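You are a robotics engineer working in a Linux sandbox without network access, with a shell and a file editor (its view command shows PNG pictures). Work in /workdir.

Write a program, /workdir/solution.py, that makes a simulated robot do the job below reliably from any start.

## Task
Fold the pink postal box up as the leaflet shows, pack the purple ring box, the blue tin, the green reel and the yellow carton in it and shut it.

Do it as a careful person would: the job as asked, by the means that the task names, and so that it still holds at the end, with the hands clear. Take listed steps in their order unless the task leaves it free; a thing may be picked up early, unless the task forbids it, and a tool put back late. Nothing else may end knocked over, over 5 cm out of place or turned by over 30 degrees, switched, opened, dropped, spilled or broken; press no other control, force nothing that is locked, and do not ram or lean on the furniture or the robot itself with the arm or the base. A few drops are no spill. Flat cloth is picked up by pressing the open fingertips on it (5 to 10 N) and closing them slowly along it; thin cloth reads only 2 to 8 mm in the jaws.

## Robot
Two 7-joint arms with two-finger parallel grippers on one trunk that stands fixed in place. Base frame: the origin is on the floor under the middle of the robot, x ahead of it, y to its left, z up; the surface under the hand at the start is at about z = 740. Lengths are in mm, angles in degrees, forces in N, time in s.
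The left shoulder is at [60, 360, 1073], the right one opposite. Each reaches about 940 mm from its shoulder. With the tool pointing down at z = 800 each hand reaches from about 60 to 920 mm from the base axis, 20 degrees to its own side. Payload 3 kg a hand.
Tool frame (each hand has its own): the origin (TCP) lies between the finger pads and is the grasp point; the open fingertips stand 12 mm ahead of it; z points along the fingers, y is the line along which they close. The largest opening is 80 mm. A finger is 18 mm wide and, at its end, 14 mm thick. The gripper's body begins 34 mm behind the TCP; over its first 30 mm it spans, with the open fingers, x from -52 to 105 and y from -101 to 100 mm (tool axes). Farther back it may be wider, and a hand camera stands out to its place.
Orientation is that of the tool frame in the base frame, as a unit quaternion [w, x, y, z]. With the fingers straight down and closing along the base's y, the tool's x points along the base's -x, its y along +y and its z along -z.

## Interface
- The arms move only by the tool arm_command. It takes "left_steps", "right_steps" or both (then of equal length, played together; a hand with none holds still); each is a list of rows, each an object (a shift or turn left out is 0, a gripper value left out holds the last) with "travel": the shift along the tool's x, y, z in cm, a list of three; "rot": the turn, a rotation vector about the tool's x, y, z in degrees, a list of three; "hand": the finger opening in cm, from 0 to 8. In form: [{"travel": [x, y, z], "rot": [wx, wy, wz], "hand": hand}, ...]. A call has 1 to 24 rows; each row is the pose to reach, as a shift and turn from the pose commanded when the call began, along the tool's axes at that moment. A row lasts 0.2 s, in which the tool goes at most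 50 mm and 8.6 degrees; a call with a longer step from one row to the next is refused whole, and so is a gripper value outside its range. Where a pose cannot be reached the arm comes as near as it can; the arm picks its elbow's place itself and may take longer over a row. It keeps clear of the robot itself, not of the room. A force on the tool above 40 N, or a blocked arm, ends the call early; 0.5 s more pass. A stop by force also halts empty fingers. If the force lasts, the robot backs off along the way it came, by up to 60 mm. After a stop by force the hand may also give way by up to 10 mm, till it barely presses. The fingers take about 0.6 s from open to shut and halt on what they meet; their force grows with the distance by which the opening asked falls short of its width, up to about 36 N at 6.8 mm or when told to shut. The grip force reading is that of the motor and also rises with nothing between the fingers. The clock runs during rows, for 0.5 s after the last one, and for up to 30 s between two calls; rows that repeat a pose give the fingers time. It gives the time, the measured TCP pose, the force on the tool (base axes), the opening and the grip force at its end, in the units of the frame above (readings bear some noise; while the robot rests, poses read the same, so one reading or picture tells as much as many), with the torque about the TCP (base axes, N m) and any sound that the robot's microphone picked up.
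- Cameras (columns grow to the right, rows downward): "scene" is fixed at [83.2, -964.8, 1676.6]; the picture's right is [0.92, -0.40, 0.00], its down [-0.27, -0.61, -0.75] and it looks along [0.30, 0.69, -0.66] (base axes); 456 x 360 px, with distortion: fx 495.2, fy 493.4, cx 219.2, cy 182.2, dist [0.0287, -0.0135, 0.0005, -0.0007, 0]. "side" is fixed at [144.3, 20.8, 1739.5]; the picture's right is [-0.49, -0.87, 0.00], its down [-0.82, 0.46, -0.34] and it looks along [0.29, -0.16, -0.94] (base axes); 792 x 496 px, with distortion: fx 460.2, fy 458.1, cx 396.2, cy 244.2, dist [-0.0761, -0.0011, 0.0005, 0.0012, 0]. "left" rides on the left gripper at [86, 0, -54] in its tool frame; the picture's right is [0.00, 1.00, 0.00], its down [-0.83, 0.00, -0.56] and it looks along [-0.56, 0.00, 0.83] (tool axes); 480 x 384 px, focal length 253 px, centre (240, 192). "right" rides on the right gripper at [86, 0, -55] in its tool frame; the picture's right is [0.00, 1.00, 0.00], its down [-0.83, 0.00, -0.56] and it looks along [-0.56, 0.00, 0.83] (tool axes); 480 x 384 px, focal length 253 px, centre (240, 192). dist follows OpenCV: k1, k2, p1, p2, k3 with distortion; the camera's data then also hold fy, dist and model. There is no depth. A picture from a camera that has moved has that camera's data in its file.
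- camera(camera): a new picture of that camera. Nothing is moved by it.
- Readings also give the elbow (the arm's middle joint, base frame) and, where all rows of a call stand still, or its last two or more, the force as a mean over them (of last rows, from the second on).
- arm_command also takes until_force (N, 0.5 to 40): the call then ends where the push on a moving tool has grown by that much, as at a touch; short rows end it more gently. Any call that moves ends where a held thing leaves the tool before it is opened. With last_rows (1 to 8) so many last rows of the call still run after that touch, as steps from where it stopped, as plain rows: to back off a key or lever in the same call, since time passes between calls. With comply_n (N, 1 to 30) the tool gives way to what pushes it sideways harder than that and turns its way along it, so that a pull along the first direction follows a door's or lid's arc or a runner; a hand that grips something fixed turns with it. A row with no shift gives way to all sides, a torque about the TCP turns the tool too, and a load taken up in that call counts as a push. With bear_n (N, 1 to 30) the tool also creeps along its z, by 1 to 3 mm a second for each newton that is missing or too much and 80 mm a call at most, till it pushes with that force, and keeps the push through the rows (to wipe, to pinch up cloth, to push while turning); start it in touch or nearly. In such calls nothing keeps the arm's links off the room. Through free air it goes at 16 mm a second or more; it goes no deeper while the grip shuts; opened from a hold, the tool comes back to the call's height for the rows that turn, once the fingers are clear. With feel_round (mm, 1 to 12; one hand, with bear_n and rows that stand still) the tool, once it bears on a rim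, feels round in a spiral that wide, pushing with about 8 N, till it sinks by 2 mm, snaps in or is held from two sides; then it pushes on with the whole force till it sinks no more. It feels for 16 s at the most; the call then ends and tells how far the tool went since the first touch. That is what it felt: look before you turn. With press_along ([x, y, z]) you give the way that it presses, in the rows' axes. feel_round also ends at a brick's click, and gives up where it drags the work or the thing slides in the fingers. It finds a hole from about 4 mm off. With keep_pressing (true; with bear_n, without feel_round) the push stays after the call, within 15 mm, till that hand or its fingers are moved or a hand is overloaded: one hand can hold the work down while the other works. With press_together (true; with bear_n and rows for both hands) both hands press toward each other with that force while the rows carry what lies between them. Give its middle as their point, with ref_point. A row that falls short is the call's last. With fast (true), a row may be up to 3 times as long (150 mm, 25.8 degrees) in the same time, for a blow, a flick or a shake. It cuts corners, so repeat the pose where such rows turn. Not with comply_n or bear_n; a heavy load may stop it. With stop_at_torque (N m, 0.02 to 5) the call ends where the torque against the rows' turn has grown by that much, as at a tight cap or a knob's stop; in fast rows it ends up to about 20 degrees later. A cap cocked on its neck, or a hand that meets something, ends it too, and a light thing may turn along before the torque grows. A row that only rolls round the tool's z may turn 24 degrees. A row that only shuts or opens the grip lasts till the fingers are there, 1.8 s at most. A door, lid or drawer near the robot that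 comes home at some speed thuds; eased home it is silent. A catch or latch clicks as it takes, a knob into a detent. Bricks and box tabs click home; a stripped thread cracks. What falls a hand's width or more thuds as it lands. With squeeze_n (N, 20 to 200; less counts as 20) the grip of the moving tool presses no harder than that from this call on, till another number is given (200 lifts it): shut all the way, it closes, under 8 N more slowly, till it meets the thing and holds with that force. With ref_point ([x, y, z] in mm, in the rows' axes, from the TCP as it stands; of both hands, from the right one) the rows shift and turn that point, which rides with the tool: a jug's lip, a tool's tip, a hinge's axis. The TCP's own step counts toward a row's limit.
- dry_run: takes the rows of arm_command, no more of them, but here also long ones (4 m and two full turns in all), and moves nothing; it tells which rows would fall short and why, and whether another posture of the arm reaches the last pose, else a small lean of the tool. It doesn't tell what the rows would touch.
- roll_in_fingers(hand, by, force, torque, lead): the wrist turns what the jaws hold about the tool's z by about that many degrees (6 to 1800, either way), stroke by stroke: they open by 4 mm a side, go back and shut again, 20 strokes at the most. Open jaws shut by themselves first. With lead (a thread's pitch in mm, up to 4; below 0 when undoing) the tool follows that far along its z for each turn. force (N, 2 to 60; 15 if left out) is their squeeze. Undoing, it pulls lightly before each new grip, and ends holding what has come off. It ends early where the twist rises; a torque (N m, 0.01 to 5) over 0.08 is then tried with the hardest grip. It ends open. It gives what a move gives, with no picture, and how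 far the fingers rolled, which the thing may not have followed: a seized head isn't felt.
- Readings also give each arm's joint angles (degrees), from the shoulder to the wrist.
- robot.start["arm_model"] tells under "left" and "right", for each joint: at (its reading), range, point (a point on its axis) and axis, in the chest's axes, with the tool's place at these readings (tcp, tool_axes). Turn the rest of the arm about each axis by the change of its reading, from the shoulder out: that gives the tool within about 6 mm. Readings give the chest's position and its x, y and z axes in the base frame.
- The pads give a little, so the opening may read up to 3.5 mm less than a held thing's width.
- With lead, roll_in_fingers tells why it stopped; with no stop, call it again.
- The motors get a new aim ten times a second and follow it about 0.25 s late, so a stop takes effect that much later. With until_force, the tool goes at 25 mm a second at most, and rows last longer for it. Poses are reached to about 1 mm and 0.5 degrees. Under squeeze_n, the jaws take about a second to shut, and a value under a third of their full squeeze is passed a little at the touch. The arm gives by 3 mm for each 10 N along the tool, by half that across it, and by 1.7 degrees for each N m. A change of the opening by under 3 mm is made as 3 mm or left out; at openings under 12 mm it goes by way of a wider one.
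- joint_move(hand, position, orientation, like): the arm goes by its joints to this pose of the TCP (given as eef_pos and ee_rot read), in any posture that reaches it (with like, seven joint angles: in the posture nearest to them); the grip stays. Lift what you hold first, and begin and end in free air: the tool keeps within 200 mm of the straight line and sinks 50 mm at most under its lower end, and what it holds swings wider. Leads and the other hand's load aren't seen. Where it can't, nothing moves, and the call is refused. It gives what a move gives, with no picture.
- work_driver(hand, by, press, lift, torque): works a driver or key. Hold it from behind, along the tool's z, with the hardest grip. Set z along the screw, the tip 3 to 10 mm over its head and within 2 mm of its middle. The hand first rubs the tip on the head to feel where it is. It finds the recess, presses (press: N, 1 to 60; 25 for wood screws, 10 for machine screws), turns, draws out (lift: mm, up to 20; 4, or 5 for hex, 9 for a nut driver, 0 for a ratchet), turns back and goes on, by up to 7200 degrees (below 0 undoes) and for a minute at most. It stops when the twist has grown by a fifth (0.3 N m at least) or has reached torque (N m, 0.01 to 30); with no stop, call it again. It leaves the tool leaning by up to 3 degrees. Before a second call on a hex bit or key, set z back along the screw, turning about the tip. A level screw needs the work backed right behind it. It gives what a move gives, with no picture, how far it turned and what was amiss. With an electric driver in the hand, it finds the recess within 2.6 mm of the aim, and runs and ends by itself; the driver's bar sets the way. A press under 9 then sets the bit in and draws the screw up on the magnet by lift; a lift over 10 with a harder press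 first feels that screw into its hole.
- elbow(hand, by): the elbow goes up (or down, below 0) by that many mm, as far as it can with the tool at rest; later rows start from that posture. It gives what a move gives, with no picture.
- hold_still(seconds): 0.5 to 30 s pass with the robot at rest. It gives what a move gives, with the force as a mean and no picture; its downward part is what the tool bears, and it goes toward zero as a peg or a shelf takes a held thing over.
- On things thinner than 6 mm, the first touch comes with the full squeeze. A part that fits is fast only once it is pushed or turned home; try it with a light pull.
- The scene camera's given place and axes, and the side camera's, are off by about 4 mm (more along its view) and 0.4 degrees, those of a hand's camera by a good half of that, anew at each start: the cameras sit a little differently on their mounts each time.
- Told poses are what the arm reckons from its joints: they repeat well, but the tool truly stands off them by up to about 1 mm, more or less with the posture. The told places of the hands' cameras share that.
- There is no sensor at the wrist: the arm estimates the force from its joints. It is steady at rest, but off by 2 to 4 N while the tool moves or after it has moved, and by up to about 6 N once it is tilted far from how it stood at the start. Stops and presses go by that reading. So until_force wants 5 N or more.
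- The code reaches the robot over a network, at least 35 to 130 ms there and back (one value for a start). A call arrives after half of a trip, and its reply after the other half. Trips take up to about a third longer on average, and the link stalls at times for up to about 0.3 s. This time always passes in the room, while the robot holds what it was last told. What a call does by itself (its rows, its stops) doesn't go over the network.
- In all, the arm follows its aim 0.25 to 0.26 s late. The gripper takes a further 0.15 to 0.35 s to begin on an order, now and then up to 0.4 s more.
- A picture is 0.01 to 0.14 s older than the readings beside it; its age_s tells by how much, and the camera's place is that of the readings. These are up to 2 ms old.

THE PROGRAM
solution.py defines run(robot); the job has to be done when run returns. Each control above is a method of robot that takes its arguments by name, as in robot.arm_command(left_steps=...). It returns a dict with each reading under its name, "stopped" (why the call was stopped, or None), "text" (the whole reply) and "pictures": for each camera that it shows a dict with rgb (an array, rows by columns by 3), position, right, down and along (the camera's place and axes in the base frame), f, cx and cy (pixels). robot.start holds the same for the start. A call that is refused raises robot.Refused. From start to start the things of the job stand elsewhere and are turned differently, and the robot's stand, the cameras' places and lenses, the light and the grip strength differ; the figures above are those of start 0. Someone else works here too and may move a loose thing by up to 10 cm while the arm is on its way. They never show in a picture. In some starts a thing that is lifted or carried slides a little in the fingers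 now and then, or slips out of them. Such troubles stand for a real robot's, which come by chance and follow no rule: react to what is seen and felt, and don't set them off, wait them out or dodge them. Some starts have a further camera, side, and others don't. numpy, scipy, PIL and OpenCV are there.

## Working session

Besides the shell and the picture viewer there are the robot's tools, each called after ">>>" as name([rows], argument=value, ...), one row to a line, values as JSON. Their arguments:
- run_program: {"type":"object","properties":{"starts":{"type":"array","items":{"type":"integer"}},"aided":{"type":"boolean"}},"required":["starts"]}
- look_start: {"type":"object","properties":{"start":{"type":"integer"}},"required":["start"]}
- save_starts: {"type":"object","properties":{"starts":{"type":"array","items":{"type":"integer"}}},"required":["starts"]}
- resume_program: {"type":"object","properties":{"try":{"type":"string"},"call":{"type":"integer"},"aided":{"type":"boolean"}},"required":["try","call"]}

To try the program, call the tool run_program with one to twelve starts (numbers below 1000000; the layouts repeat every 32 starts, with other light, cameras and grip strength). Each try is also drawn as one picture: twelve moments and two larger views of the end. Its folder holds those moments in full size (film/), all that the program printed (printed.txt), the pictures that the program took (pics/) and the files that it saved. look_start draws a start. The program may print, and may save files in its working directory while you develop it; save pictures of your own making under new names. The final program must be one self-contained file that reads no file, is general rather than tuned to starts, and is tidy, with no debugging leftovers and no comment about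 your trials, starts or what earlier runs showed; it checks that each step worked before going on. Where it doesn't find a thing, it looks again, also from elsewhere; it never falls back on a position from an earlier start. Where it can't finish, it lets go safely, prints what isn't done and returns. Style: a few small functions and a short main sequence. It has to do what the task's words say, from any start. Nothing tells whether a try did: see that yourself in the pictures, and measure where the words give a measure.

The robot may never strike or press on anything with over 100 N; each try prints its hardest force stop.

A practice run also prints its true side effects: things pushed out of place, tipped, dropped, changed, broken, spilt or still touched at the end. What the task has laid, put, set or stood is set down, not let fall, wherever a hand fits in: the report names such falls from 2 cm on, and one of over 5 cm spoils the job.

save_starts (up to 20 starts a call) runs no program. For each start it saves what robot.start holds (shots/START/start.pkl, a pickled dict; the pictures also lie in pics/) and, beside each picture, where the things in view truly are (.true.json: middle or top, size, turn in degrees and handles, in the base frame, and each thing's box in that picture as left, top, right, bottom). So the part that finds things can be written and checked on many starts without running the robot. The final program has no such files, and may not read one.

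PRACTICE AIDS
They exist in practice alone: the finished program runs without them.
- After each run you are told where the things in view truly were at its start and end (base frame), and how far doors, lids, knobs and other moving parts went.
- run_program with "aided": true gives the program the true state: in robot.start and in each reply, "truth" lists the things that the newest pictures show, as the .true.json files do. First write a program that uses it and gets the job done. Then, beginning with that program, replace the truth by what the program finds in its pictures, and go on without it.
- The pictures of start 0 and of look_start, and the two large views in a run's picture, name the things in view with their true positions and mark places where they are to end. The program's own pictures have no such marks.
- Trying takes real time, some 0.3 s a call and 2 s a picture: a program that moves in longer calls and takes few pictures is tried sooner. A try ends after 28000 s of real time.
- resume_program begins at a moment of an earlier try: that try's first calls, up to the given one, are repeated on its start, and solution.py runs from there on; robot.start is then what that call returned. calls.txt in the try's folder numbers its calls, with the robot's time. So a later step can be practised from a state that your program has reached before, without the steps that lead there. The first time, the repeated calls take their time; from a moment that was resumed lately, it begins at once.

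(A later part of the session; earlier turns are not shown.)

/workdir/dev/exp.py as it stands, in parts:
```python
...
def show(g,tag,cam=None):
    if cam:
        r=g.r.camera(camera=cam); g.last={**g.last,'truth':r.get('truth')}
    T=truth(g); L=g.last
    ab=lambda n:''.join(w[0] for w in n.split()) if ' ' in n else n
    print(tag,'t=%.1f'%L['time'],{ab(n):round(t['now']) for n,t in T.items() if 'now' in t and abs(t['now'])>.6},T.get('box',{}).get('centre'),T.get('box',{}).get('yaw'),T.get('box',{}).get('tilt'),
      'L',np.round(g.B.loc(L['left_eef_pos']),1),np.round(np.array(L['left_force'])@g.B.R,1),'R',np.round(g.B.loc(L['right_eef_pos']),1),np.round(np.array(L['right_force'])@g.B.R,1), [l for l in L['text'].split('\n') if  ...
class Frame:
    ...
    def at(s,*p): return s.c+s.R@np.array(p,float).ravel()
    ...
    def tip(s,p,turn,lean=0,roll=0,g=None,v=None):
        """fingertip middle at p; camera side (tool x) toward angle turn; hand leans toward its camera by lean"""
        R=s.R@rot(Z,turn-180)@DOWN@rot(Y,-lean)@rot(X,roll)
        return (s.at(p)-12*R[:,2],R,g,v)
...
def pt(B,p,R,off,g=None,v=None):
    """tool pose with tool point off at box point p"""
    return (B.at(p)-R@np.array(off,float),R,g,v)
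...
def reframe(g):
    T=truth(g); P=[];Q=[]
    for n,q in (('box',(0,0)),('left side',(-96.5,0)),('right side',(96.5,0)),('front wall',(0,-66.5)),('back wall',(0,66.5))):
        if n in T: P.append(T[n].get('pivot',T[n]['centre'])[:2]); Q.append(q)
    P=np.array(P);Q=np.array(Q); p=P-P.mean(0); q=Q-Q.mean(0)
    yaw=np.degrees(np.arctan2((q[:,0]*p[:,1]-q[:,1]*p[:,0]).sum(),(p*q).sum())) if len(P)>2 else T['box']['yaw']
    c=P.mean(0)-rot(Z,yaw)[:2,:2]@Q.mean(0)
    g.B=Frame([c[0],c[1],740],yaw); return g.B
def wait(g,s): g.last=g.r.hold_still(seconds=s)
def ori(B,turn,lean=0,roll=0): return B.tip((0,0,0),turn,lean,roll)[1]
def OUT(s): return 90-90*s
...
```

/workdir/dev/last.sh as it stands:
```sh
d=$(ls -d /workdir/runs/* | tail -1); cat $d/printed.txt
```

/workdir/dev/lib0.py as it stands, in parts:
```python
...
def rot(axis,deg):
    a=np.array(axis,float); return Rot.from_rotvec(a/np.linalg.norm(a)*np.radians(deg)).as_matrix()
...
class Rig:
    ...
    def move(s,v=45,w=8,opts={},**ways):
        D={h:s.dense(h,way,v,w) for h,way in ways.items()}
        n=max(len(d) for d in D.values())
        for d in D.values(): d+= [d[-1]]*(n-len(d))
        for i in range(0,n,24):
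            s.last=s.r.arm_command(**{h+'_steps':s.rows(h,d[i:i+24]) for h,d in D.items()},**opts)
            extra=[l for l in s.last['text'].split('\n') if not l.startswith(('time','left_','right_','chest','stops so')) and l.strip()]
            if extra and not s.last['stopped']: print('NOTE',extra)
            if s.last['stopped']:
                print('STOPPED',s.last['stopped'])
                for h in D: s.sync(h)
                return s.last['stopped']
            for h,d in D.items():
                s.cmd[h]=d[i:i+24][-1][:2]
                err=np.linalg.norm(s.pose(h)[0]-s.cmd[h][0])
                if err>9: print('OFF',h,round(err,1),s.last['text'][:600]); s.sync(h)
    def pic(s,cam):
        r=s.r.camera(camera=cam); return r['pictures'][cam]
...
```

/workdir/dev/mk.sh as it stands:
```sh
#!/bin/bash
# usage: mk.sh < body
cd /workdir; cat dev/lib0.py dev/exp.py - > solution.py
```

>>> resume_program(try="runs/013_start22", call=22, aided=true)

```text
start 22: the program ran to its end; ended at 144 s after 27 calls; force stops 0; side effects: postal is still touched; picture: runs/018_start22/film.png
truly, at the start (base frame, mm): pink postal box middle [580.0, -26.0, 741.0], turned -88.0 degrees; purple ring box middle [626.0, 265.0, 755.0], turned -69.0 degrees; pink postal box inside top [581.0, -26.0, 743.0], turned -88.0 degrees; blue tin middle [763.0, 136.0, 751.0], turned -147.0 degrees; green reel middle [684.0, -227.0, 750.0], turned -128.0 degrees; yellow carton middle [505.0, -239.0, 751.0], turned 91.0 degrees; pink postal box right front ear middle [494.0, -147.0, 741.0], turned to -0.0 degrees (shut 90.0, open 0.0); pink postal box right side middle [584.0, -144.0, 741.0], turned to 0.0 degrees (shut 90.0, open 0.0); pink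 postal box left back ear middle [662.0, 96.0, 741.0], turned to 0.0 degrees (shut 90.0, open 0.0); pink postal box left side middle [575.0, 92.0, 741.0], turned to 0.0 degrees (shut 90.0, open 0.0); pink postal box left lid wing middle [749.0, 89.0, 741.0], turned to 0.0 degrees (shut 90.0, open 0.0); pink postal box right back ear middle [672.0, -140.0, 741.0], turned to 0.0 degrees (shut 90.0, open 0.0); pink postal box left front ear middle [485.0, 88.0, 741.0], turned to -0.0 degrees (shut 90.0, open 0.0); pink postal box front wall middle [491.0, -29.0, 741.0], turned to -0.0 degrees (shut 90.0, open 0.0); pink postal box wall top middle [467.0, -30.0, 741.0], turned to -0.0 degrees (shut 90.0, open 0.0); pink postal box inner wall middle [442.0, -31.0, 741.0], turned to 0.0 degrees (shut 90.0, open 0.0)
truly, at the end (base frame, mm): pink postal box middle [585.0, -24.0, 741.0], turned -88.0 degrees; purple ring box middle [626.0, 265.0, 755.0], turned -69.0 degrees; pink postal box inside top [587.0, -24.0, 743.0], turned -88.0 degrees; blue tin middle [763.0, 136.0, 751.0], turned -147.0 degrees; green reel middle [684.0, -227.0, 750.0], turned -128.0 degrees; yellow carton middle [505.0, -239.0, 751.0], turned 91.0 degrees; pink postal box left back ear middle [646.0, 53.0, 767.0], turned to 90.0 degrees (shut 90.0, open 0.0); pink postal box left side middle [582.0, 76.0, 763.0], turned to 80.6 degrees (shut 90.0, open 0.0); pink postal box back wall middle [673.0, -22.0, 741.0], turned to 0.0 degrees (shut 90.0, open 0.0); pink postal box left front ear middle [515.0, 47.0, 767.0], turned to 79.4 degrees (shut 90.0, open 0.0); pink postal box right back ear middle [651.0, -99.0, 767.0], turned to 89.1 degrees (shut 90.0, open 0.0); pink postal box lid middle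 [756.0, -19.0, 742.0], turned to -0.0 degrees (shut 90.0, open 0.0); pink postal box left lid wing middle [755.0, 89.0, 742.0], turned to 0.0 degrees (shut 90.0, open 0.0); pink postal box front wall middle [497.0, -27.0, 742.0], turned to 0.0 degrees (shut 90.0, open 0.0); pink postal box right side middle [588.0, -125.0, 763.0], turned to 79.4 degrees (shut 90.0, open 0.0); pink postal box wall top middle [472.0, -28.0, 742.0], turned to -0.0 degrees (shut 90.0, open 0.0)
truly, parts that move: pink postal box right front ear turns from 90 (shut) to 0 (open) degrees: -0 at the start, -0 to 155.3 on the way, 90 at the end; pink postal box right side turns from 90 (shut) to 0 (open) degrees: 0 at the start, 0 to 83.6 on the way, 79.4 at the end; pink postal box left back ear turns from 90 (shut) to 0 (open) degrees: 0 at the start, -1.1 to 155.6 on the way, 90 at the end; pink postal box left side turns from 90 (shut) to 0 (open) degrees: 0 at the start, 0 to 87.9 on the way, 80.6 at the end; pink postal box left lid wing turns from 90 (shut) to 0 (open) degrees: 0 at the start, 0 to 0 on the way, 0 at the end; pink postal box right back ear turns from 90 (shut) to 0 (open) degrees: 0 at the start, 0 to 153.9 on the way, 89.1 at the end; pink postal box left front ear turns from 90 (shut) to 0 (open) degrees: -0 at the start, -1.1 to 126 on the way, 79.4 at the end; pink postal box front wall turns from 90 (shut) to 0 (open) degrees: -0 at the start, -0 to -0 on the way, 0 at the end
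3]
right_wrist_torque: [-0.06, 0.04, -0.22]
right_op
NOTE ["left joints allow a turn about the tool's z of: [180.0, 0.0]"]
NOTE ["left joints allow a turn about the tool's z of: [180.0, -20.0]"]
ear t=91.4 {'lbe': 156, 'rs': 79, 'ls': 77, 'lfe': 80} [584.0, -26.0, 741.0] -88.0 0 L [-73.1  43.5  26.7] [ 2.4 -1.1  0.7] R [72.9  1.4 15. ] [ 2.3 -4.1 14.8] []
NOTE ["left joints allow a turn about the tool's z of: [170.0, -200.0]"]
NOTE ["right joints allow a turn about the tool's z of: [210.0, -180.0]"]
ears done t=101.2 {'lbe': 90, 'rs': 79, 'ls': 76} [584.0, -26.0, 742.0] -88.0 0 L [-69.6  95.8  86.6] [ 0.9 -0.8  0.4] R [ 72.5  -0.  102.4] [ 0.4 -0.5 -0.5] []
NOTE ["left joints allow a turn about the tool's z of: [190.0, -200.0]", "right joints allow a turn about the tool's z of: [230.0, -180.0]"]
NOTE ["left joints allow a turn about the tool's z of: [190.0, -200.0]"]
NOTE ["right joints allow a turn about the tool's z of: [10.0, -180.0]"]
ear t=111.7 {'rfe': 155, 'ls': 77, 'rs': 76, 'lbe': 90, 'lfe': 80} [584.0, -27.0, 741.0] -88.0 0 L [-71.5   1.7  15.4] [-4.7 -4.5 17.4] R [ 73.1 -42.9  27. ] [ 0.9 -1.4 -1.9] []
NOTE ["right joints allow a turn about the tool's z of: [230.0, -190.0]"]
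NOTE ["right joints allow a turn about the tool's z of: [40.0, -170.0]"]
NOTE ["right joints allow a turn about the tool's z of: [90.0, -170.0]"]
ear t=126.3 {'rbe': 154, 'ls': 77, 'rs': 77, 'lbe': 90, 'lfe': 80, 'rfe': 90} [584.0, -27.0, 741.0] -88.0 0 L [-71.2   1.9  15.4] [-3.8 -3.  15.9] R [73.4 42.8 27.2] [ 0.2 -1.3 -0.5] []
NOTE ["right joints allow a turn about the tool's z of: [220.0, -160.0]"]
NOTE ["left joints allow a turn about the tool's z of: [190.0, -200.0]"]
ears done t=135.3 {'rbe': 89, 'ls': 77, 'lbe': 90, 'lfe': 79, 'rs': 76} [584.0, -27.0, 742.0] -88.0 0 L [-72.5   0.5 102.1] [ 1.5 -0.3  1.3] R [68.9 95.7 87.1] [-0.1 -1.2 -0.4] []
NOTE ["left joints allow a turn about the tool's z of: [180.0, -180.0]", "right joints allow a turn about the tool's z of: [200.0, -130.0]"]
seen t=139.1 {'ls': 81, 'rs': 80, 'lbe': 90, 'lfe': 79, 'rbe': 89, 'rfe': 90} [584.0, -24.0, 742.0] -88.0 0 L [-200.5    1.1  211.4] [-0.9 -0.9  2. ] R [200.4   0.7 211.3] [-0.9  0.8 -1.3] []
NOTE ["left joints allow a turn about the tool's z of: [110.0, -270.0]"]
held t=143.9 {'lbe': 90, 'ls': 81, 'lfe': 79, 'rbe': 89, 'rs': 79} [585.0, -24.0, 741.0] -88.0 0 L [-55.6  44.6  16.2] [-1.7 -6.8 18. ] R [202.3   0.7 212.1] [-0.3  1.1 -1.2] []
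DRY every row is in reach
DRY every row is in reach
```

```bash
cd /workdir; bash dev/last.sh; tail -12 runs/018*/calls.txt
```

```text
NOTE ["left joints allow a turn about the tool's z of: [180.0, -180.0]", "right joints allow a turn about the tool's z of: [200.0, -130.0]"]
seen t=67.5 {'rs': 79, 'ls': 80, 'lbe': -1, 'lfe': -1} [583.0, -27.0, 742.0] -88.0 0 L [-200.9    2.   212. ] [ 1.2 -0.1  0.5] R [200.1   1.2 210.9] [-1.  -1.5  0.6] []
NOTE ["left joints allow a turn about the tool's z of: [200.0, -210.0]", "right joints allow a turn about the tool's z of: [220.0, -180.0]"]
NOTE ["right joints allow a turn about the tool's z of: [220.0, -180.0]"]
NOTE ['left hand out of reach, approached as far as the arm can: row 16 (row 16: the arm would meet the other arm; short by 8.0 mm and 5.0 degrees)', "left joints allow a turn about the tool's z of: [50.0, -110.0]"]
OFF left 41.3 time: 77.3
left_eef_pos: [497.5, 30.9, 769.9]
left_ee_rot: [0.046, 0.69, 0.722, -0.003]
left_force: [-1.4, -2.1, -0.1]
left_wrist_torque: [0.35, 0.04, 0.16]
left_opening: 0.0
left_gripper_force: 32.1
left_joint angles: [28.8, 31.3, 6.7, 129.0, -9.0, 14.9, -44.5]
left_elbow: [260.9, 239.0, 1299.9]
left hand out of reach, approached as far as the arm can: row 16 (row 16: the arm would meet the other arm; short by 8.0 mm and 5.0 degrees)
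right_eef_pos: [586.9, -99.8, 755.0]
right_ee_rot: [0.0, 0.724, -0.69, 0.0]
right_force: [-4.3, -2.3, 14.6]
right_wrist_torque: [-0.04, 0.02, -0.2]
right_opening
ear t=77.3 {'lfe': 89, 'rs': 79, 'ls': 88, 'lbe': -1} [583.0, -26.0, 741.0] -88.0 0 L [-61.6 -82.3  29.9] [ 2.  -1.5 -0.1] R [73.1  0.9 15. ] [ 2.1 -4.4 14.6] []
NOTE ['left hand out of reach, approached as far as the arm can: row 7 (row 7: the arm would meet the other arm; short by 10.0 mm and 0.0 degrees)', "left joints allow a turn about the tool's z of: [90.0, -20.0]"]
OFF left 69.8 time: 84.0
left_eef_pos: [520.4, 32.0, 768.0]
left_ee_rot: [-0.001, 0.691, 0.722, 0.0]
left_force: [-1.2, -0.6, 0.0]
left_wrist_torque: [0.24, -0.03, 0.03]
left_opening: 0.0
left_gripper_force: 32.6
left_joint angles: [27.9, 33.9, 6.8, 121.7, -9.1, 25.0, -45.7]
left_elbow: [270.9, 237.0, 1288.9]
left hand out of reach, approached as far as the arm can: row 7 (row 7: the arm would meet the other arm; short by 10.0 mm and 0.0 degrees)
right_eef_pos: [587.1, -99.7, 755.0]
right_ee_rot: [-0.001, 0.724, -0.69, -0.001]
right_force: [-3.7, -1.9, 14.3]
right_wrist_torque: [-0.06, 0.04, -0.22]
right_op
NOTE ["left joints allow a turn about the tool's z of: [180.0, 0.0]"]
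NOTE ["left joints allow a turn about the tool's z of: [180.0, -20.0]"]
ear t=91.4 {'lbe': 156, 'rs': 79, 'ls': 77, 'lfe': 80} [584.0, -26.0, 741.0] -88.0 0 L [-73.1  43.5  26.7] [ 2.4 -1.1  0.7] R [72.9  1.4 15. ] [ 2.3 -4.1 14.8] []
NOTE ["left joints allow a turn about the tool's z of: [170.0, -200.0]"]
NOTE ["right joints allow a turn about the tool's z of: [210.0, -180.0]"]
ears done t=101.2 {'lbe': 90, 'rs': 79, 'ls': 76} [584.0, -26.0, 742.0] -88.0 0 L [-69.6  95.8  86.6] [ 0.9 -0.8  0.4] R [ 72.5  -0.  102.4] [ 0.4 -0.5 -0.5] []
NOTE ["left joints allow a turn about the tool's z of: [190.0, -200.0]", "right joints allow a turn about the tool's z of: [230.0, -180.0]"]
NOTE ["left joints allow a turn about the tool's z of: [190.0, -200.0]"]
NOTE ["right joints allow a turn about the tool's z of: [10.0, -180.0]"]
ear t=111.7 {'rfe': 155, 'ls': 77, 'rs': 76, 'lbe': 90, 'lfe': 80} [584.0, -27.0, 741.0] -88.0 0 L [-71.5   1.7  15.4] [-4.7 -4.5 17.4] R [ 73.1 -42.9  27. ] [ 0.9 -1.4 -1.9] []
NOTE ["right joints allow a turn about the tool's z of: [230.0, -190.0]"]
NOTE ["right joints allow a turn about the tool's z of: [40.0, -170.0]"]
NOTE ["right joints allow a turn about the tool's z of: [90.0, -170.0]"]
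ear t=126.3 {'rbe': 154, 'ls': 77, 'rs': 77, 'lbe': 90, 'lfe': 80, 'rfe': 90} [584.0, -27.0, 741.0] -88.0 0 L [-71.2   1.9  15.4] [-3.8 -3.  15.9] R [73.4 42.8 27.2] [ 0.2 -1.3 -0.5] []
NOTE ["right joints allow a turn about the tool's z of: [220.0, -160.0]"]
NOTE ["left joints allow a turn about the tool's z of: [190.0, -200.0]"]
ears done t=135.3 {'rbe': 89, 'ls': 77, 'lbe': 90, 'lfe': 79, 'rs': 76} [584.0, -27.0, 742.0] -88.0 0 L [-72.5   0.5 102.1] [ 1.5 -0.3  1.3] R [68.9 95.7 87.1] [-0.1 -1.2 -0.4] []
NOTE ["left joints allow a turn about the tool's z of: [180.0, -180.0]", "right joints allow a turn about the tool's z of: [200.0, -130.0]"]
seen t=139.1 {'ls': 81, 'rs': 80, 'lbe': 90, 'lfe': 79, 'rbe': 89, 'rfe': 90} [584.0, -24.0, 742.0] -88.0 0 L [-200.5    1.1  211.4] [-0.9 -0.9  2. ] R [200.4   0.7 211.3] [-0.9  0.8 -1.3] []
NOTE ["left joints allow a turn about the tool's z of: [110.0, -270.0]"]
held t=143.9 {'lbe': 90, 'ls': 81, 'lfe': 79, 'rbe': 89, 'rs': 79} [585.0, -24.0, 741.0] -88.0 0 L [-55.6  44.6  16.2] [-1.7 -6.8 18. ] R [202.3   0.7 212.1] [-0.3  1.1 -1.2] []
DRY every row is in reach
DRY every row is in reach
38 116.4 s hold_still
39 119.0 s arm_command
40 124.9 s arm_command
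41 126.3 s arm_command
42 131.0 s hold_still
43 133.6 s arm_command
44 135.3 s arm_command
45 139.1 s arm_command
46 139.2 s camera
47 143.9 s arm_command
48 144.0 s dry_run
49 144.2 s dry_run
```

```bash
cd /workdir; python3 - <<'E'
s=open('/workdir/dev/lib0.py').read()
s=s.replace("'chest','stops so'))","'chest','stops so','left joints','right joints'))").replace(",s.last['text'][:600])",")")
open('/workdir/dev/lib0.py','w').write(s)
E
cat >> dev/exp.py <<'E'
def chain(angles,lengths,y0=-66.5,s=-1):
    y,z,d=y0,1.5,0
    for a,l in zip(angles,lengths):
        d+=a; y+=s*l*np.cos(np.radians(d)); z+=l*np.sin(np.radians(d))
    return y,z,d
E
dev/mk.sh <<'E'
def run(robot):
    g=Rig(robot); g.B=Frame((585,-24,740),-88); show(g,'s','side'); B=reframe(g)
    off=(0,-14,12); x=54; R=ori(B,0,0,-3)
    g.move(right=[pt(B,(x,-168,90),R,off,0),pt(B,(x,-168,20),R,off),pt(B,(x,-168,5),R,off,v=8),pt(B,(x,-168,-1),R,off,v=2)]); show(g,'down')
    g.move(right=[pt(B,(x,-157,-1),R,off,v=3)]); show(g,'pre')
    for a in range(3,28,3):
        y,z,d=chain((a,.35*a,.35*a),(43.5,6.5,44.5-4))
        g.move(right=[pt(B,(x,y,z-2),ori(B,0,0,-(3+np.clip(d-12,0,15))),off,v=2)]); show(g,'a%d d%d'%(a,d))
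    g.move(right=[pt(B,(x,-175,30),R,off,v=8)]); show(g,'off','side')
E
```

```text
(no output)
```

>>> resume_program(try="runs/018_start22", call=47, aided=true)

```text
start 22: the program ran to its end; ended at 164 s after 14 calls; force stops 0; side effects: postal is still touched; picture: runs/019_start22/film.png
truly, at the start (base frame, mm): pink postal box middle [580.0, -26.0, 741.0], turned -88.0 degrees; purple ring box middle [626.0, 265.0, 755.0], turned -69.0 degrees; pink postal box inside top [581.0, -26.0, 743.0], turned -88.0 degrees; blue tin middle [763.0, 136.0, 751.0], turned -147.0 degrees; green reel middle [684.0, -227.0, 750.0], turned -128.0 degrees; yellow carton middle [505.0, -239.0, 751.0], turned 91.0 degrees; pink postal box right front ear middle [494.0, -147.0, 741.0], turned to -0.0 degrees (shut 90.0, open 0.0); pink postal box right side middle [584.0, -144.0, 741.0], turned to 0.0 degrees (shut 90.0, open 0.0); pink postal box left back ear middle [662.0, 96.0, 741.0], turned to 0.0 degrees (shut 90.0, open 0.0); pink postal box left side middle [575.0, 92.0, 741.0], turned to 0.0 degrees (shut 90.0, open 0.0); pink postal box left lid wing middle [749.0, 89.0, 741.0], turned to 0.0 degrees (shut 90.0, open 0.0); pink postal box right back ear middle [672.0, -140.0, 741.0], turned to 0.0 degrees (shut 90.0, open 0.0); pink postal box left front ear middle [485.0, 88.0, 741.0], turned to -0.0 degrees (shut 90.0, open 0.0); pink postal box front wall middle [491.0, -29.0, 741.0], turned to -0.0 degrees (shut 90.0, open 0.0); pink postal box wall top middle [467.0, -30.0, 741.0], turned to -0.0 degrees (shut 90.0, open 0.0); pink postal box inner wall middle [442.0, -31.0, 741.0], turned to 0.0 degrees (shut 90.0, open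 0.0)
truly, at the end (base frame, mm): pink postal box middle [587.0, -25.0, 741.0], turned -88.0 degrees; purple ring box middle [626.0, 265.0, 755.0], turned -69.0 degrees; pink postal box inside top [588.0, -25.0, 743.0], turned -88.0 degrees; blue tin middle [763.0, 136.0, 751.0], turned -147.0 degrees; green reel middle [684.0, -227.0, 750.0], turned -128.0 degrees; yellow carton middle [505.0, -239.0, 751.0], turned 91.0 degrees; pink postal box left back ear middle [647.0, 53.0, 767.0], turned to 90.0 degrees (shut 90.0, open 0.0); pink postal box left side middle [583.0, 75.0, 763.0], turned to 80.5 degrees (shut 90.0, open 0.0); pink postal box back wall middle [675.0, -22.0, 741.0], turned to 0.0 degrees (shut 90.0, open 0.0); pink postal box inner wall middle [449.0, -30.0, 742.0], turned to 0.9 degrees (shut 90.0, open 0.0); pink postal box wall top middle [474.0, -29.0, 742.0], turned to 0.6 degrees (shut 90.0, open 0.0); pink postal box left front ear middle [516.0, 46.0, 767.0], turned to 79.4 degrees (shut 90.0, open 0.0); pink postal box front wall middle [498.0, -28.0, 742.0], turned to 0.0 degrees (shut 90.0, open 0.0); pink postal box right front ear middle [526.0, -101.0, 768.0], turned to 90.0 degrees (shut 90.0, open 0.0); pink postal box right back ear middle [653.0, -99.0, 767.0], turned to 89.1 degrees (shut 90.0, open 0.0); pink postal box lid middle [758.0, -19.0, 742.0], turned to -0.0 degrees (shut 90.0, open 0.0)
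truly, parts that move: pink postal box right front ear turns from 90 (shut) to 0 (open) degrees: -0 at the start, -0 to 155.3 on the way, 90 at the end; pink postal box right side turns from 90 (shut) to 0 (open) degrees: 0 at the start, 0 to 83.6 on the way, 79.4 at the end; pink postal box left back ear turns from 90 (shut) to 0 (open) degrees: 0 at the start, -1.1 to 155.6 on the way, 90 at the end; pink postal box left side turns from 90 (shut) to 0 (open) degrees: 0 at the start, 0 to 87.9 on the way, 80.5 at the end; pink postal box left lid wing turns from 90 (shut) to 0 (open) degrees: 0 at the start, 0 to 0 on the way, 0 at the end; pink postal box right back ear turns from 90 (shut) to 0 (open) degrees: 0 at the start, 0 to 153.9 on the way, 89.1 at the end; pink postal box left front ear turns from 90 (shut) to 0 (open) degrees: -0 at the start, -1.1 to 126 on the way, 79.4 at the end; pink postal box front wall turns from 90 (shut) to 0 (open) degrees: -0 at the start, -0 to 7 on the way, 0 at the end
': 90, 'ls': 81, 'lfe': 79, 'rbe': 89, 'rs': 79} [585.0, -24.0, 741.0] -88.0 0 L [-55.3  44.1  16. ] [-1.7 -6.7 18. ] R [202.6  -1.2 212.2] [-0.3  1.1 -1.2] []
down t=147.3 {'lbe': 90, 'ls': 81, 'lfe': 79, 'rfe': 90, 'rbe': 89} [585.0, -25.0, 741.0] -88.0 0 L [-55.5  44.1  16. ] [-0.8 -5.8 17.2] R [  54.1 -181.8   12.9] [ 0.8 -1.2  1.7] []
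pre t=148.8 {'lbe': 90, 'ls': 81, 'rfe': 90, 'lfe': 79, 'rbe': 89} [585.0, -25.0, 741.0] -88.0 0 L [-55.4  44.3  16. ] [-0.3 -4.7 16.8] R [  54.6 -172.8   13. ] [ 0.5 -5.7  3.1] []
a3 d5 t=150.2 {'lbe': 90, 'ls': 81, 'wt': 1, 'fw': 2, 'rfe': 90, 'lfe': 79, 'rbe': 89} [586.0, -25.0, 741.0] -88.0 0 L [-55.2  44.6  16.3] [ 0.7 -4.2 16.8] R [  55.6 -171.6   17.7] [ 0.6 -3.8 -2.3] []
a6 d10 t=151.7 {'lbe': 90, 'ls': 81, 'iw': 2, 'wt': 2, 'fw': 5, 'rfe': 90, 'lfe': 79, 'rbe': 89} [586.0, -25.0, 741.0] -88.0 0 L [-55.1  44.9  16.3] [ 0.9 -3.9 16.8] R [  55.4 -170.7   23.7] [ 1.8 -6.2 -3.3] []
a9 d15 t=153.1 {'lbe': 90, 'ls': 81, 'iw': 3, 'wt': 4, 'fw': 7, 'rfe': 90, 'lfe': 79, 'rbe': 89} [586.0, -25.0, 741.0] -88.0 0 L [-55.1  45.   16.3] [ 1.1 -3.5 16.3] R [  55.3 -169.    30.7] [ 1.1 -4.9 -1.1] []
a12 d20 t=154.5 {'lbe': 90, 'ls': 81, 'iw': 1, 'rfe': 90, 'lfe': 79, 'rbe': 89} [587.0, -25.0, 741.0] -88.0 0 L [-55.2  45.6  16. ] [ 1.2 -3.2 16.4] R [  54.7 -164.8   39.8] [-0.9  0.9 -2. ] []
a15 d25 t=156.0 {'lbe': 90, 'ls': 81, 'iw': 1, 'rfe': 90, 'lfe': 79, 'rbe': 89} [587.0, -25.0, 741.0] -88.0 0 L [-55.1  45.6  16. ] [ 1.1 -3.5 17.2] R [  54.9 -161.5   46.4] [ 0.2 -0.1  0.2] []
a18 d30 t=157.4 {'lbe': 90, 'ls': 80, 'iw': 1, 'rfe': 90, 'lfe': 79, 'rbe': 89} [587.0, -25.0, 741.0] -88.0 0 L [-55.1  45.6  16. ] [ 1.  -3.1 16.6] R [  54.7 -158.2   52.1] [ 1.8 -0.9 -0.1] []
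a21 d35 t=158.9 {'lbe': 90, 'ls': 80, 'iw': 1, 'rfe': 90, 'lfe': 79, 'rbe': 89} [587.0, -25.0, 741.0] -88.0 0 L [-55.1  45.6  16. ] [ 1.5 -2.7 16. ] R [  54.9 -155.4   58.1] [ 0.9 -1.3 -0.8] []
a24 d40 t=160.3 {'lbe': 90, 'ls': 80, 'iw': 1, 'rfe': 90, 'lfe': 79, 'rbe': 89} [587.0, -25.0, 741.0] -88.0 0 L [-55.1  45.6  16. ] [ 1.2 -2.7 16.1] R [  55.4 -152.2   63.7] [ 0.2 -2.1 -1.7] []
a27 d45 t=161.8 {'lbe': 90, 'ls': 80, 'iw': 1, 'rfe': 90, 'lfe': 79, 'rbe': 89} [587.0, -25.0, 741.0] -88.0 0 L [-55.1  45.6  16. ] [ 1.3 -3.1 16.4] R [  54.7 -148.    68.7] [-0.4 -1.9 -0.3] []
off t=163.6 {'lbe': 90, 'ls': 80, 'iw': 1, 'lfe': 79, 'rfe': 90, 'rbe': 89} [587.0, -25.0, 741.0] -88.0 0 L [-55.1  45.6  16. ] [ 1.6 -2.7 16.1] R [  54.8 -188.3   42.9] [-0.6 -0.2 -0.8] []
```

```bash
cd /workdir; bash dev/last.sh
```

```text
s t=143.9 {'lbe': 90, 'ls': 81, 'lfe': 79, 'rbe': 89, 'rs': 79} [585.0, -24.0, 741.0] -88.0 0 L [-55.3  44.1  16. ] [-1.7 -6.7 18. ] R [202.6  -1.2 212.2] [-0.3  1.1 -1.2] []
down t=147.3 {'lbe': 90, 'ls': 81, 'lfe': 79, 'rfe': 90, 'rbe': 89} [585.0, -25.0, 741.0] -88.0 0 L [-55.5  44.1  16. ] [-0.8 -5.8 17.2] R [  54.1 -181.8   12.9] [ 0.8 -1.2  1.7] []
pre t=148.8 {'lbe': 90, 'ls': 81, 'rfe': 90, 'lfe': 79, 'rbe': 89} [585.0, -25.0, 741.0] -88.0 0 L [-55.4  44.3  16. ] [-0.3 -4.7 16.8] R [  54.6 -172.8   13. ] [ 0.5 -5.7  3.1] []
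a3 d5 t=150.2 {'lbe': 90, 'ls': 81, 'wt': 1, 'fw': 2, 'rfe': 90, 'lfe': 79, 'rbe': 89} [586.0, -25.0, 741.0] -88.0 0 L [-55.2  44.6  16.3] [ 0.7 -4.2 16.8] R [  55.6 -171.6   17.7] [ 0.6 -3.8 -2.3] []
a6 d10 t=151.7 {'lbe': 90, 'ls': 81, 'iw': 2, 'wt': 2, 'fw': 5, 'rfe': 90, 'lfe': 79, 'rbe': 89} [586.0, -25.0, 741.0] -88.0 0 L [-55.1  44.9  16.3] [ 0.9 -3.9 16.8] R [  55.4 -170.7   23.7] [ 1.8 -6.2 -3.3] []
a9 d15 t=153.1 {'lbe': 90, 'ls': 81, 'iw': 3, 'wt': 4, 'fw': 7, 'rfe': 90, 'lfe': 79, 'rbe': 89} [586.0, -25.0, 741.0] -88.0 0 L [-55.1  45.   16.3] [ 1.1 -3.5 16.3] R [  55.3 -169.    30.7] [ 1.1 -4.9 -1.1] []
a12 d20 t=154.5 {'lbe': 90, 'ls': 81, 'iw': 1, 'rfe': 90, 'lfe': 79, 'rbe': 89} [587.0, -25.0, 741.0] -88.0 0 L [-55.2  45.6  16. ] [ 1.2 -3.2 16.4] R [  54.7 -164.8   39.8] [-0.9  0.9 -2. ] []
a15 d25 t=156.0 {'lbe': 90, 'ls': 81, 'iw': 1, 'rfe': 90, 'lfe': 79, 'rbe': 89} [587.0, -25.0, 741.0] -88.0 0 L [-55.1  45.6  16. ] [ 1.1 -3.5 17.2] R [  54.9 -161.5   46.4] [ 0.2 -0.1  0.2] []
a18 d30 t=157.4 {'lbe': 90, 'ls': 80, 'iw': 1, 'rfe': 90, 'lfe': 79, 'rbe': 89} [587.0, -25.0, 741.0] -88.0 0 L [-55.1  45.6  16. ] [ 1.  -3.1 16.6] R [  54.7 -158.2   52.1] [ 1.8 -0.9 -0.1] []
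a21 d35 t=158.9 {'lbe': 90, 'ls': 80, 'iw': 1, 'rfe': 90, 'lfe': 79, 'rbe': 89} [587.0, -25.0, 741.0] -88.0 0 L [-55.1  45.6  16. ] [ 1.5 -2.7 16. ] R [  54.9 -155.4   58.1] [ 0.9 -1.3 -0.8] []
a24 d40 t=160.3 {'lbe': 90, 'ls': 80, 'iw': 1, 'rfe': 90, 'lfe': 79, 'rbe': 89} [587.0, -25.0, 741.0] -88.0 0 L [-55.1  45.6  16. ] [ 1.2 -2.7 16.1] R [  55.4 -152.2   63.7] [ 0.2 -2.1 -1.7] []
a27 d45 t=161.8 {'lbe': 90, 'ls': 80, 'iw': 1, 'rfe': 90, 'lfe': 79, 'rbe': 89} [587.0, -25.0, 741.0] -88.0 0 L [-55.1  45.6  16. ] [ 1.3 -3.1 16.4] R [  54.7 -148.    68.7] [-0.4 -1.9 -0.3] []
off t=163.6 {'lbe': 90, 'ls': 80, 'iw': 1, 'lfe': 79, 'rfe': 90, 'rbe': 89} [587.0, -25.0, 741.0] -88.0 0 L [-55.1  45.6  16. ] [ 1.6 -2.7 16.1] R [  54.8 -188.3   42.9] [-0.6 -0.2 -0.8] []
```

```bash
cd /workdir
cat >> dev/exp.py <<'E'
def about(wp,c,axis,deg,g=None,v=None):
    Q=rot(axis,deg); return (c+Q@(wp[0]-c),Q@wp[1],g,v)
E
dev/mk.sh <<'E'
def run(robot):
    g=Rig(robot); g.B=Frame((585,-24,740),-88); show(g,'s','side'); B=reframe(g)
    H=lambda z,gr=None,v=None:B.tip((-97,35,z),90,0,0,g=gr,v=v)
    g.move(left=[H(90,40),H(15,40,20),H(15,0),H(15,0),H(15,0)]); show(g,'pinch'); print(g.last['left_opening'],g.last['left_gripper_force'])
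    c=B.at(0,-66.5,1); ax=B.R[:,0]
    for a in (10,20,30,45):
        g.move(left=[about(H(15),c,ax,b,v=15) for b in (a-10,a-5,a)]); show(g,'tilt%d'%a)
    show(g,'','scene'); wait(g,1)
    g.move(left=[about(H(15),c,ax,b,v=15) for b in np.arange(40,-1,-5)]); show(g,'back','side')
E
```

```text
(no output)
```

>>> resume_program(try="runs/018_start22", call=46, aided=true)

```text
start 22: the program ran to its end; ended at 154 s after 10 calls; force stops 0; side effects: postal left side is still touched; picture: runs/020_start22/film.png
truly, at the start (base frame, mm): pink postal box middle [580.0, -26.0, 741.0], turned -88.0 degrees; purple ring box middle [626.0, 265.0, 755.0], turned -69.0 degrees; pink postal box inside top [581.0, -26.0, 743.0], turned -88.0 degrees; blue tin middle [763.0, 136.0, 751.0], turned -147.0 degrees; green reel middle [684.0, -227.0, 750.0], turned -128.0 degrees; yellow carton middle [505.0, -239.0, 751.0], turned 91.0 degrees; pink postal box right front ear middle [494.0, -147.0, 741.0], turned to -0.0 degrees (shut 90.0, open 0.0); pink postal box right side middle [584.0, -144.0, 741.0], turned to 0.0 degrees (shut 90.0, open 0.0); pink postal box left back ear middle [662.0, 96.0, 741.0], turned to 0.0 degrees (shut 90.0, open 0.0); pink postal box left side middle [575.0, 92.0, 741.0], turned to 0.0 degrees (shut 90.0, open 0.0); pink postal box left lid wing middle [749.0, 89.0, 741.0], turned to 0.0 degrees (shut 90.0, open 0.0); pink postal box right back ear middle [672.0, -140.0, 741.0], turned to 0.0 degrees (shut 90.0, open 0.0); pink postal box left front ear middle [485.0, 88.0, 741.0], turned to -0.0 degrees (shut 90.0, open 0.0); pink postal box front wall middle [491.0, -29.0, 741.0], turned to -0.0 degrees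 (shut 90.0, open 0.0); pink postal box wall top middle [467.0, -30.0, 741.0], turned to -0.0 degrees (shut 90.0, open 0.0); pink postal box inner wall middle [442.0, -31.0, 741.0], turned to 0.0 degrees (shut 90.0, open 0.0)
truly, at the end (base frame, mm): pink postal box middle [584.0, -23.0, 744.0], turned -88.0 degrees; purple ring box middle [626.0, 265.0, 755.0], turned -69.0 degrees; pink postal box inside top [585.0, -23.0, 745.0], turned -88.0 degrees; blue tin middle [763.0, 136.0, 751.0], turned -147.0 degrees; green reel middle [684.0, -227.0, 750.0], turned -128.0 degrees; yellow carton middle [505.0, -239.0, 751.0], turned 91.0 degrees; pink postal box left side middle [581.0, 73.0, 765.0], turned to 89.8 degrees (shut 90.0, open 0.0); pink postal box left back ear middle [645.0, 51.0, 763.0], turned to 90.0 degrees (shut 90.0, open 0.0); pink postal box left front ear middle [514.0, 44.0, 768.0], turned to 79.4 degrees (shut 90.0, open 0.0); pink postal box back wall middle [672.0, -20.0, 741.0], turned to 1.9 degrees (shut 90.0, open 0.0); pink postal box left lid wing middle [754.0, 91.0, 742.0], turned to 0.0 degrees (shut 90.0, open 0.0); pink postal box front wall middle [496.0, -26.0, 752.0], turned to 14.3 degrees (shut 90.0, open 0.0); pink postal box lid middle [755.0, -17.0, 742.0], turned to 0.0 degrees (shut 90.0, open 0.0); pink postal box wall top middle [472.0, -27.0, 759.0], turned to 1.3 degrees (shut 90.0, open 0.0); pink postal box right back ear middle [651.0, -98.0, 767.0], turned to 89.0 degrees (shut 90.0, open 0.0); pink postal box inner wall middle [449.0, -28.0, 767.0], turned to 1.4 degrees (shut 90.0, open 0.0)
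truly, parts that move: pink postal box right front ear turns from 90 (shut) to 0 (open) degrees: -0 at the start, -0 to 155.3 on the way, 89.9 at the end; pink postal box right side turns from 90 (shut) to 0 (open) degrees: 0 at the start, 0 to 83.6 on the way, 79.3 at the end; pink postal box left back ear turns from 90 (shut) to 0 (open) degrees: 0 at the start, -1.1 to 155.6 on the way, 90 at the end; pink postal box left side turns from 90 (shut) to 0 (open) degrees: 0 at the start, 0 to 90.1 on the way, 89.8 at the end; pink postal box left lid wing turns from 90 (shut) to 0 (open) degrees: 0 at the start, 0 to 0 on the way, 0 at the end; pink postal box right back ear turns from 90 (shut) to 0 (open) degrees: 0 at the start, 0 to 153.9 on the way, 89 at the end; pink postal box left front ear turns from 90 (shut) to 0 (open) degrees: -0 at the start, -1.1 to 126 on the way, 79.4 at the end; pink postal box front wall turns from 90 (shut) to 0 (open) degrees: -0 at the start, -0 to 36.2 on the way, 14.3 at the end
s t=139.2 {'ls': 81, 'rs': 80, 'lbe': 90, 'lfe': 79, 'rbe': 89, 'rfe': 90} [584.0, -24.0, 742.0] -88.0 0 L [-197.4   -0.9  211.3] [-0.4 -0.9  2.3] R [203.3  -1.1 211.9] [-0.8  0.5  0.3] []
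pinch t=144.7 {'ls': 90, 'lbe': 90, 'lfe': 79, 'rbe': 89, 'rfe': 90} [584.0, -24.0, 742.0] -88.0 0 L [-97.   33.8  26.7] [-0.3 -2.   0.9] R [202.5   1.  211.9] [-0.8  0.4 -1.1] []
2.7 41.9
tilt10 t=145.9 {'ls': 90, 'lbe': 90, 'lfe': 79, 'bw': -1, 'fw': 7, 'rbe': 89, 'wt': 2, 'rfe': 90} [583.0, -23.0, 754.0] -88.0 10 L [-98.1  28.4  44.7] [ 2.  -1.   3.3] R [202.3   1.  211.9] [-1.2 -0.2 -2.1] []
tilt20 t=147.2 {'ls': 90, 'lbe': 90, 'lfe': 79, 'bw': -1, 'fw': 15, 'wt': 3, 'rbe': 89, 'iw': 1} [580.0, -23.0, 766.0] -88.0 19 L [-97.8  19.3  60.3] [ 1.2 -0.8  2.6] R [202.3   1.2 211.8] [-0.3  0.9 -2.5] []
tilt30 t=148.4 {'ls': 89, 'lbe': 90, 'lfe': 80, 'bw': -1, 'fw': 22, 'wt': 4, 'rbe': 89, 'rs': 79} [574.0, -24.0, 777.0] -88.0 28 L [-97.4   7.4  74.9] [ 0.3 -0.   5. ] R [202.4   0.9 211.8] [-0.6  0.1 -2.6] []
tilt45 t=149.6 {'ls': 89, 'lbe': 90, 'lfe': 84, 'bw': -1, 'fw': 36, 'rbe': 89, 'wt': 4} [563.0, -24.0, 790.0] -87.0 42 L [-97.7 -13.9  91.6] [2.2 0.4 5.3] R [202.5   1.  211.8] [-1.   0.1 -2. ] []
 t=149.6 {'ls': 89, 'lbe': 90, 'lfe': 84, 'bw': -1, 'fw': 36, 'rbe': 89, 'wt': 4} [563.0, -24.0, 790.0] -87.0 42 L [-97.7 -13.9  91.6] [2.2 0.4 5.3] R [202.5   1.  211.8] [-1.   0.1 -2. ] []
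back t=153.9 {'ls': 90, 'lbe': 90, 'lfe': 79, 'bw': 2, 'fw': 14, 'wt': 1, 'rbe': 89, 'iw': 1} [584.0, -23.0, 744.0] -88.0 2 L [-97.7  34.2  28. ] [-0.5 -2.5  3.4] R [202.5   0.9 211.9] [-0.4  0.2 -1.6] []
```

```bash
cd /workdir; bash dev/last.sh
```

```text
s t=139.2 {'ls': 81, 'rs': 80, 'lbe': 90, 'lfe': 79, 'rbe': 89, 'rfe': 90} [584.0, -24.0, 742.0] -88.0 0 L [-197.4   -0.9  211.3] [-0.4 -0.9  2.3] R [203.3  -1.1 211.9] [-0.8  0.5  0.3] []
pinch t=144.7 {'ls': 90, 'lbe': 90, 'lfe': 79, 'rbe': 89, 'rfe': 90} [584.0, -24.0, 742.0] -88.0 0 L [-97.   33.8  26.7] [-0.3 -2.   0.9] R [202.5   1.  211.9] [-0.8  0.4 -1.1] []
2.7 41.9
tilt10 t=145.9 {'ls': 90, 'lbe': 90, 'lfe': 79, 'bw': -1, 'fw': 7, 'rbe': 89, 'wt': 2, 'rfe': 90} [583.0, -23.0, 754.0] -88.0 10 L [-98.1  28.4  44.7] [ 2.  -1.   3.3] R [202.3   1.  211.9] [-1.2 -0.2 -2.1] []
tilt20 t=147.2 {'ls': 90, 'lbe': 90, 'lfe': 79, 'bw': -1, 'fw': 15, 'wt': 3, 'rbe': 89, 'iw': 1} [580.0, -23.0, 766.0] -88.0 19 L [-97.8  19.3  60.3] [ 1.2 -0.8  2.6] R [202.3   1.2 211.8] [-0.3  0.9 -2.5] []
tilt30 t=148.4 {'ls': 89, 'lbe': 90, 'lfe': 80, 'bw': -1, 'fw': 22, 'wt': 4, 'rbe': 89, 'rs': 79} [574.0, -24.0, 777.0] -88.0 28 L [-97.4   7.4  74.9] [ 0.3 -0.   5. ] R [202.4   0.9 211.8] [-0.6  0.1 -2.6] []
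tilt45 t=149.6 {'ls': 89, 'lbe': 90, 'lfe': 84, 'bw': -1, 'fw': 36, 'rbe': 89, 'wt': 4} [563.0, -24.0, 790.0] -87.0 42 L [-97.7 -13.9  91.6] [2.2 0.4 5.3] R [202.5   1.  211.8] [-1.   0.1 -2. ] []
 t=149.6 {'ls': 89, 'lbe': 90, 'lfe': 84, 'bw': -1, 'fw': 36, 'rbe': 89, 'wt': 4} [563.0, -24.0, 790.0] -87.0 42 L [-97.7 -13.9  91.6] [2.2 0.4 5.3] R [202.5   1.  211.8] [-1.   0.1 -2. ] []
back t=153.9 {'ls': 90, 'lbe': 90, 'lfe': 79, 'bw': 2, 'fw': 14, 'wt': 1, 'rbe': 89, 'iw': 1} [584.0, -23.0, 744.0] -88.0 2 L [-97.7  34.2  28. ] [-0.5 -2.5  3.4] R [202.5   0.9 211.9] [-0.4  0.2 -1.6] []
```

```bash
cd /workdir; cat >> dev/exp.py <<'E'
def front_way(B,x=56,w=44):
    off=(0,-(w/2+14),12); R=ori(B,0); way=[]
    for a,t in ((14,1),(22,3),(32,6),(45,11),(60,19),(75,23),(90,27),(90,35),(90,45)):
        d=a+2*t
        y,z,_=chain((a,t,t),(43.5,6.5,np.interp(d,(105,150,180),(44.5,44.5,54))))
        back=np.radians(max(d,105)); n=np.radians(d)
        y+=14*np.cos(back)-1.5*np.sin(n); z-=14*np.sin(back)+1.5*np.cos(n)
        way.append(pt(B,(x,y,z),R,off,w,6))
    return way
E
dev/mk.sh <<'E'
def run(robot):
    g=Rig(robot); g.B=Frame((585,-24,740),-88); show(g,'s','side'); B=g.B=Frame((584,-23.5,740),-88)
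    p,R=g.cmd['left']
    g.move(left=[(p,R,12),(p,R,12),(p,R,0),(p,R,0)]); B=reframe(g); show(g,'regrip')
    way=front_way(B); p,R,w,_=way[0]; a=B.R[:,1]
    g.move(right=[(p-10*a+70*Z,R,w),(p-10*a,R,w,20)])
    for wp in way:
        g.move(right=[wp]); show(g,'w')
    show(g,'top','scene'); show(g,'top','side')
    for z,w,y in ((38,44,-56),(30,44,-56),(22,30,-54),(18,20,-59),(15,12,-62),(15,4,-63.25)):
        g.move(right=[B.tip((56,y,z),0,g=w,v=4)]*2); show(g,'in'); print(g.last['right_opening'],g.last['right_gripper_force'])
    g.move(right=[B.tip((56,-63,15),0,g=30)]*3+[B.tip((56,-63,120),0,g=30)]); show(g,'end','side'); g.pic('right')
E
```

```text
(no output)
```

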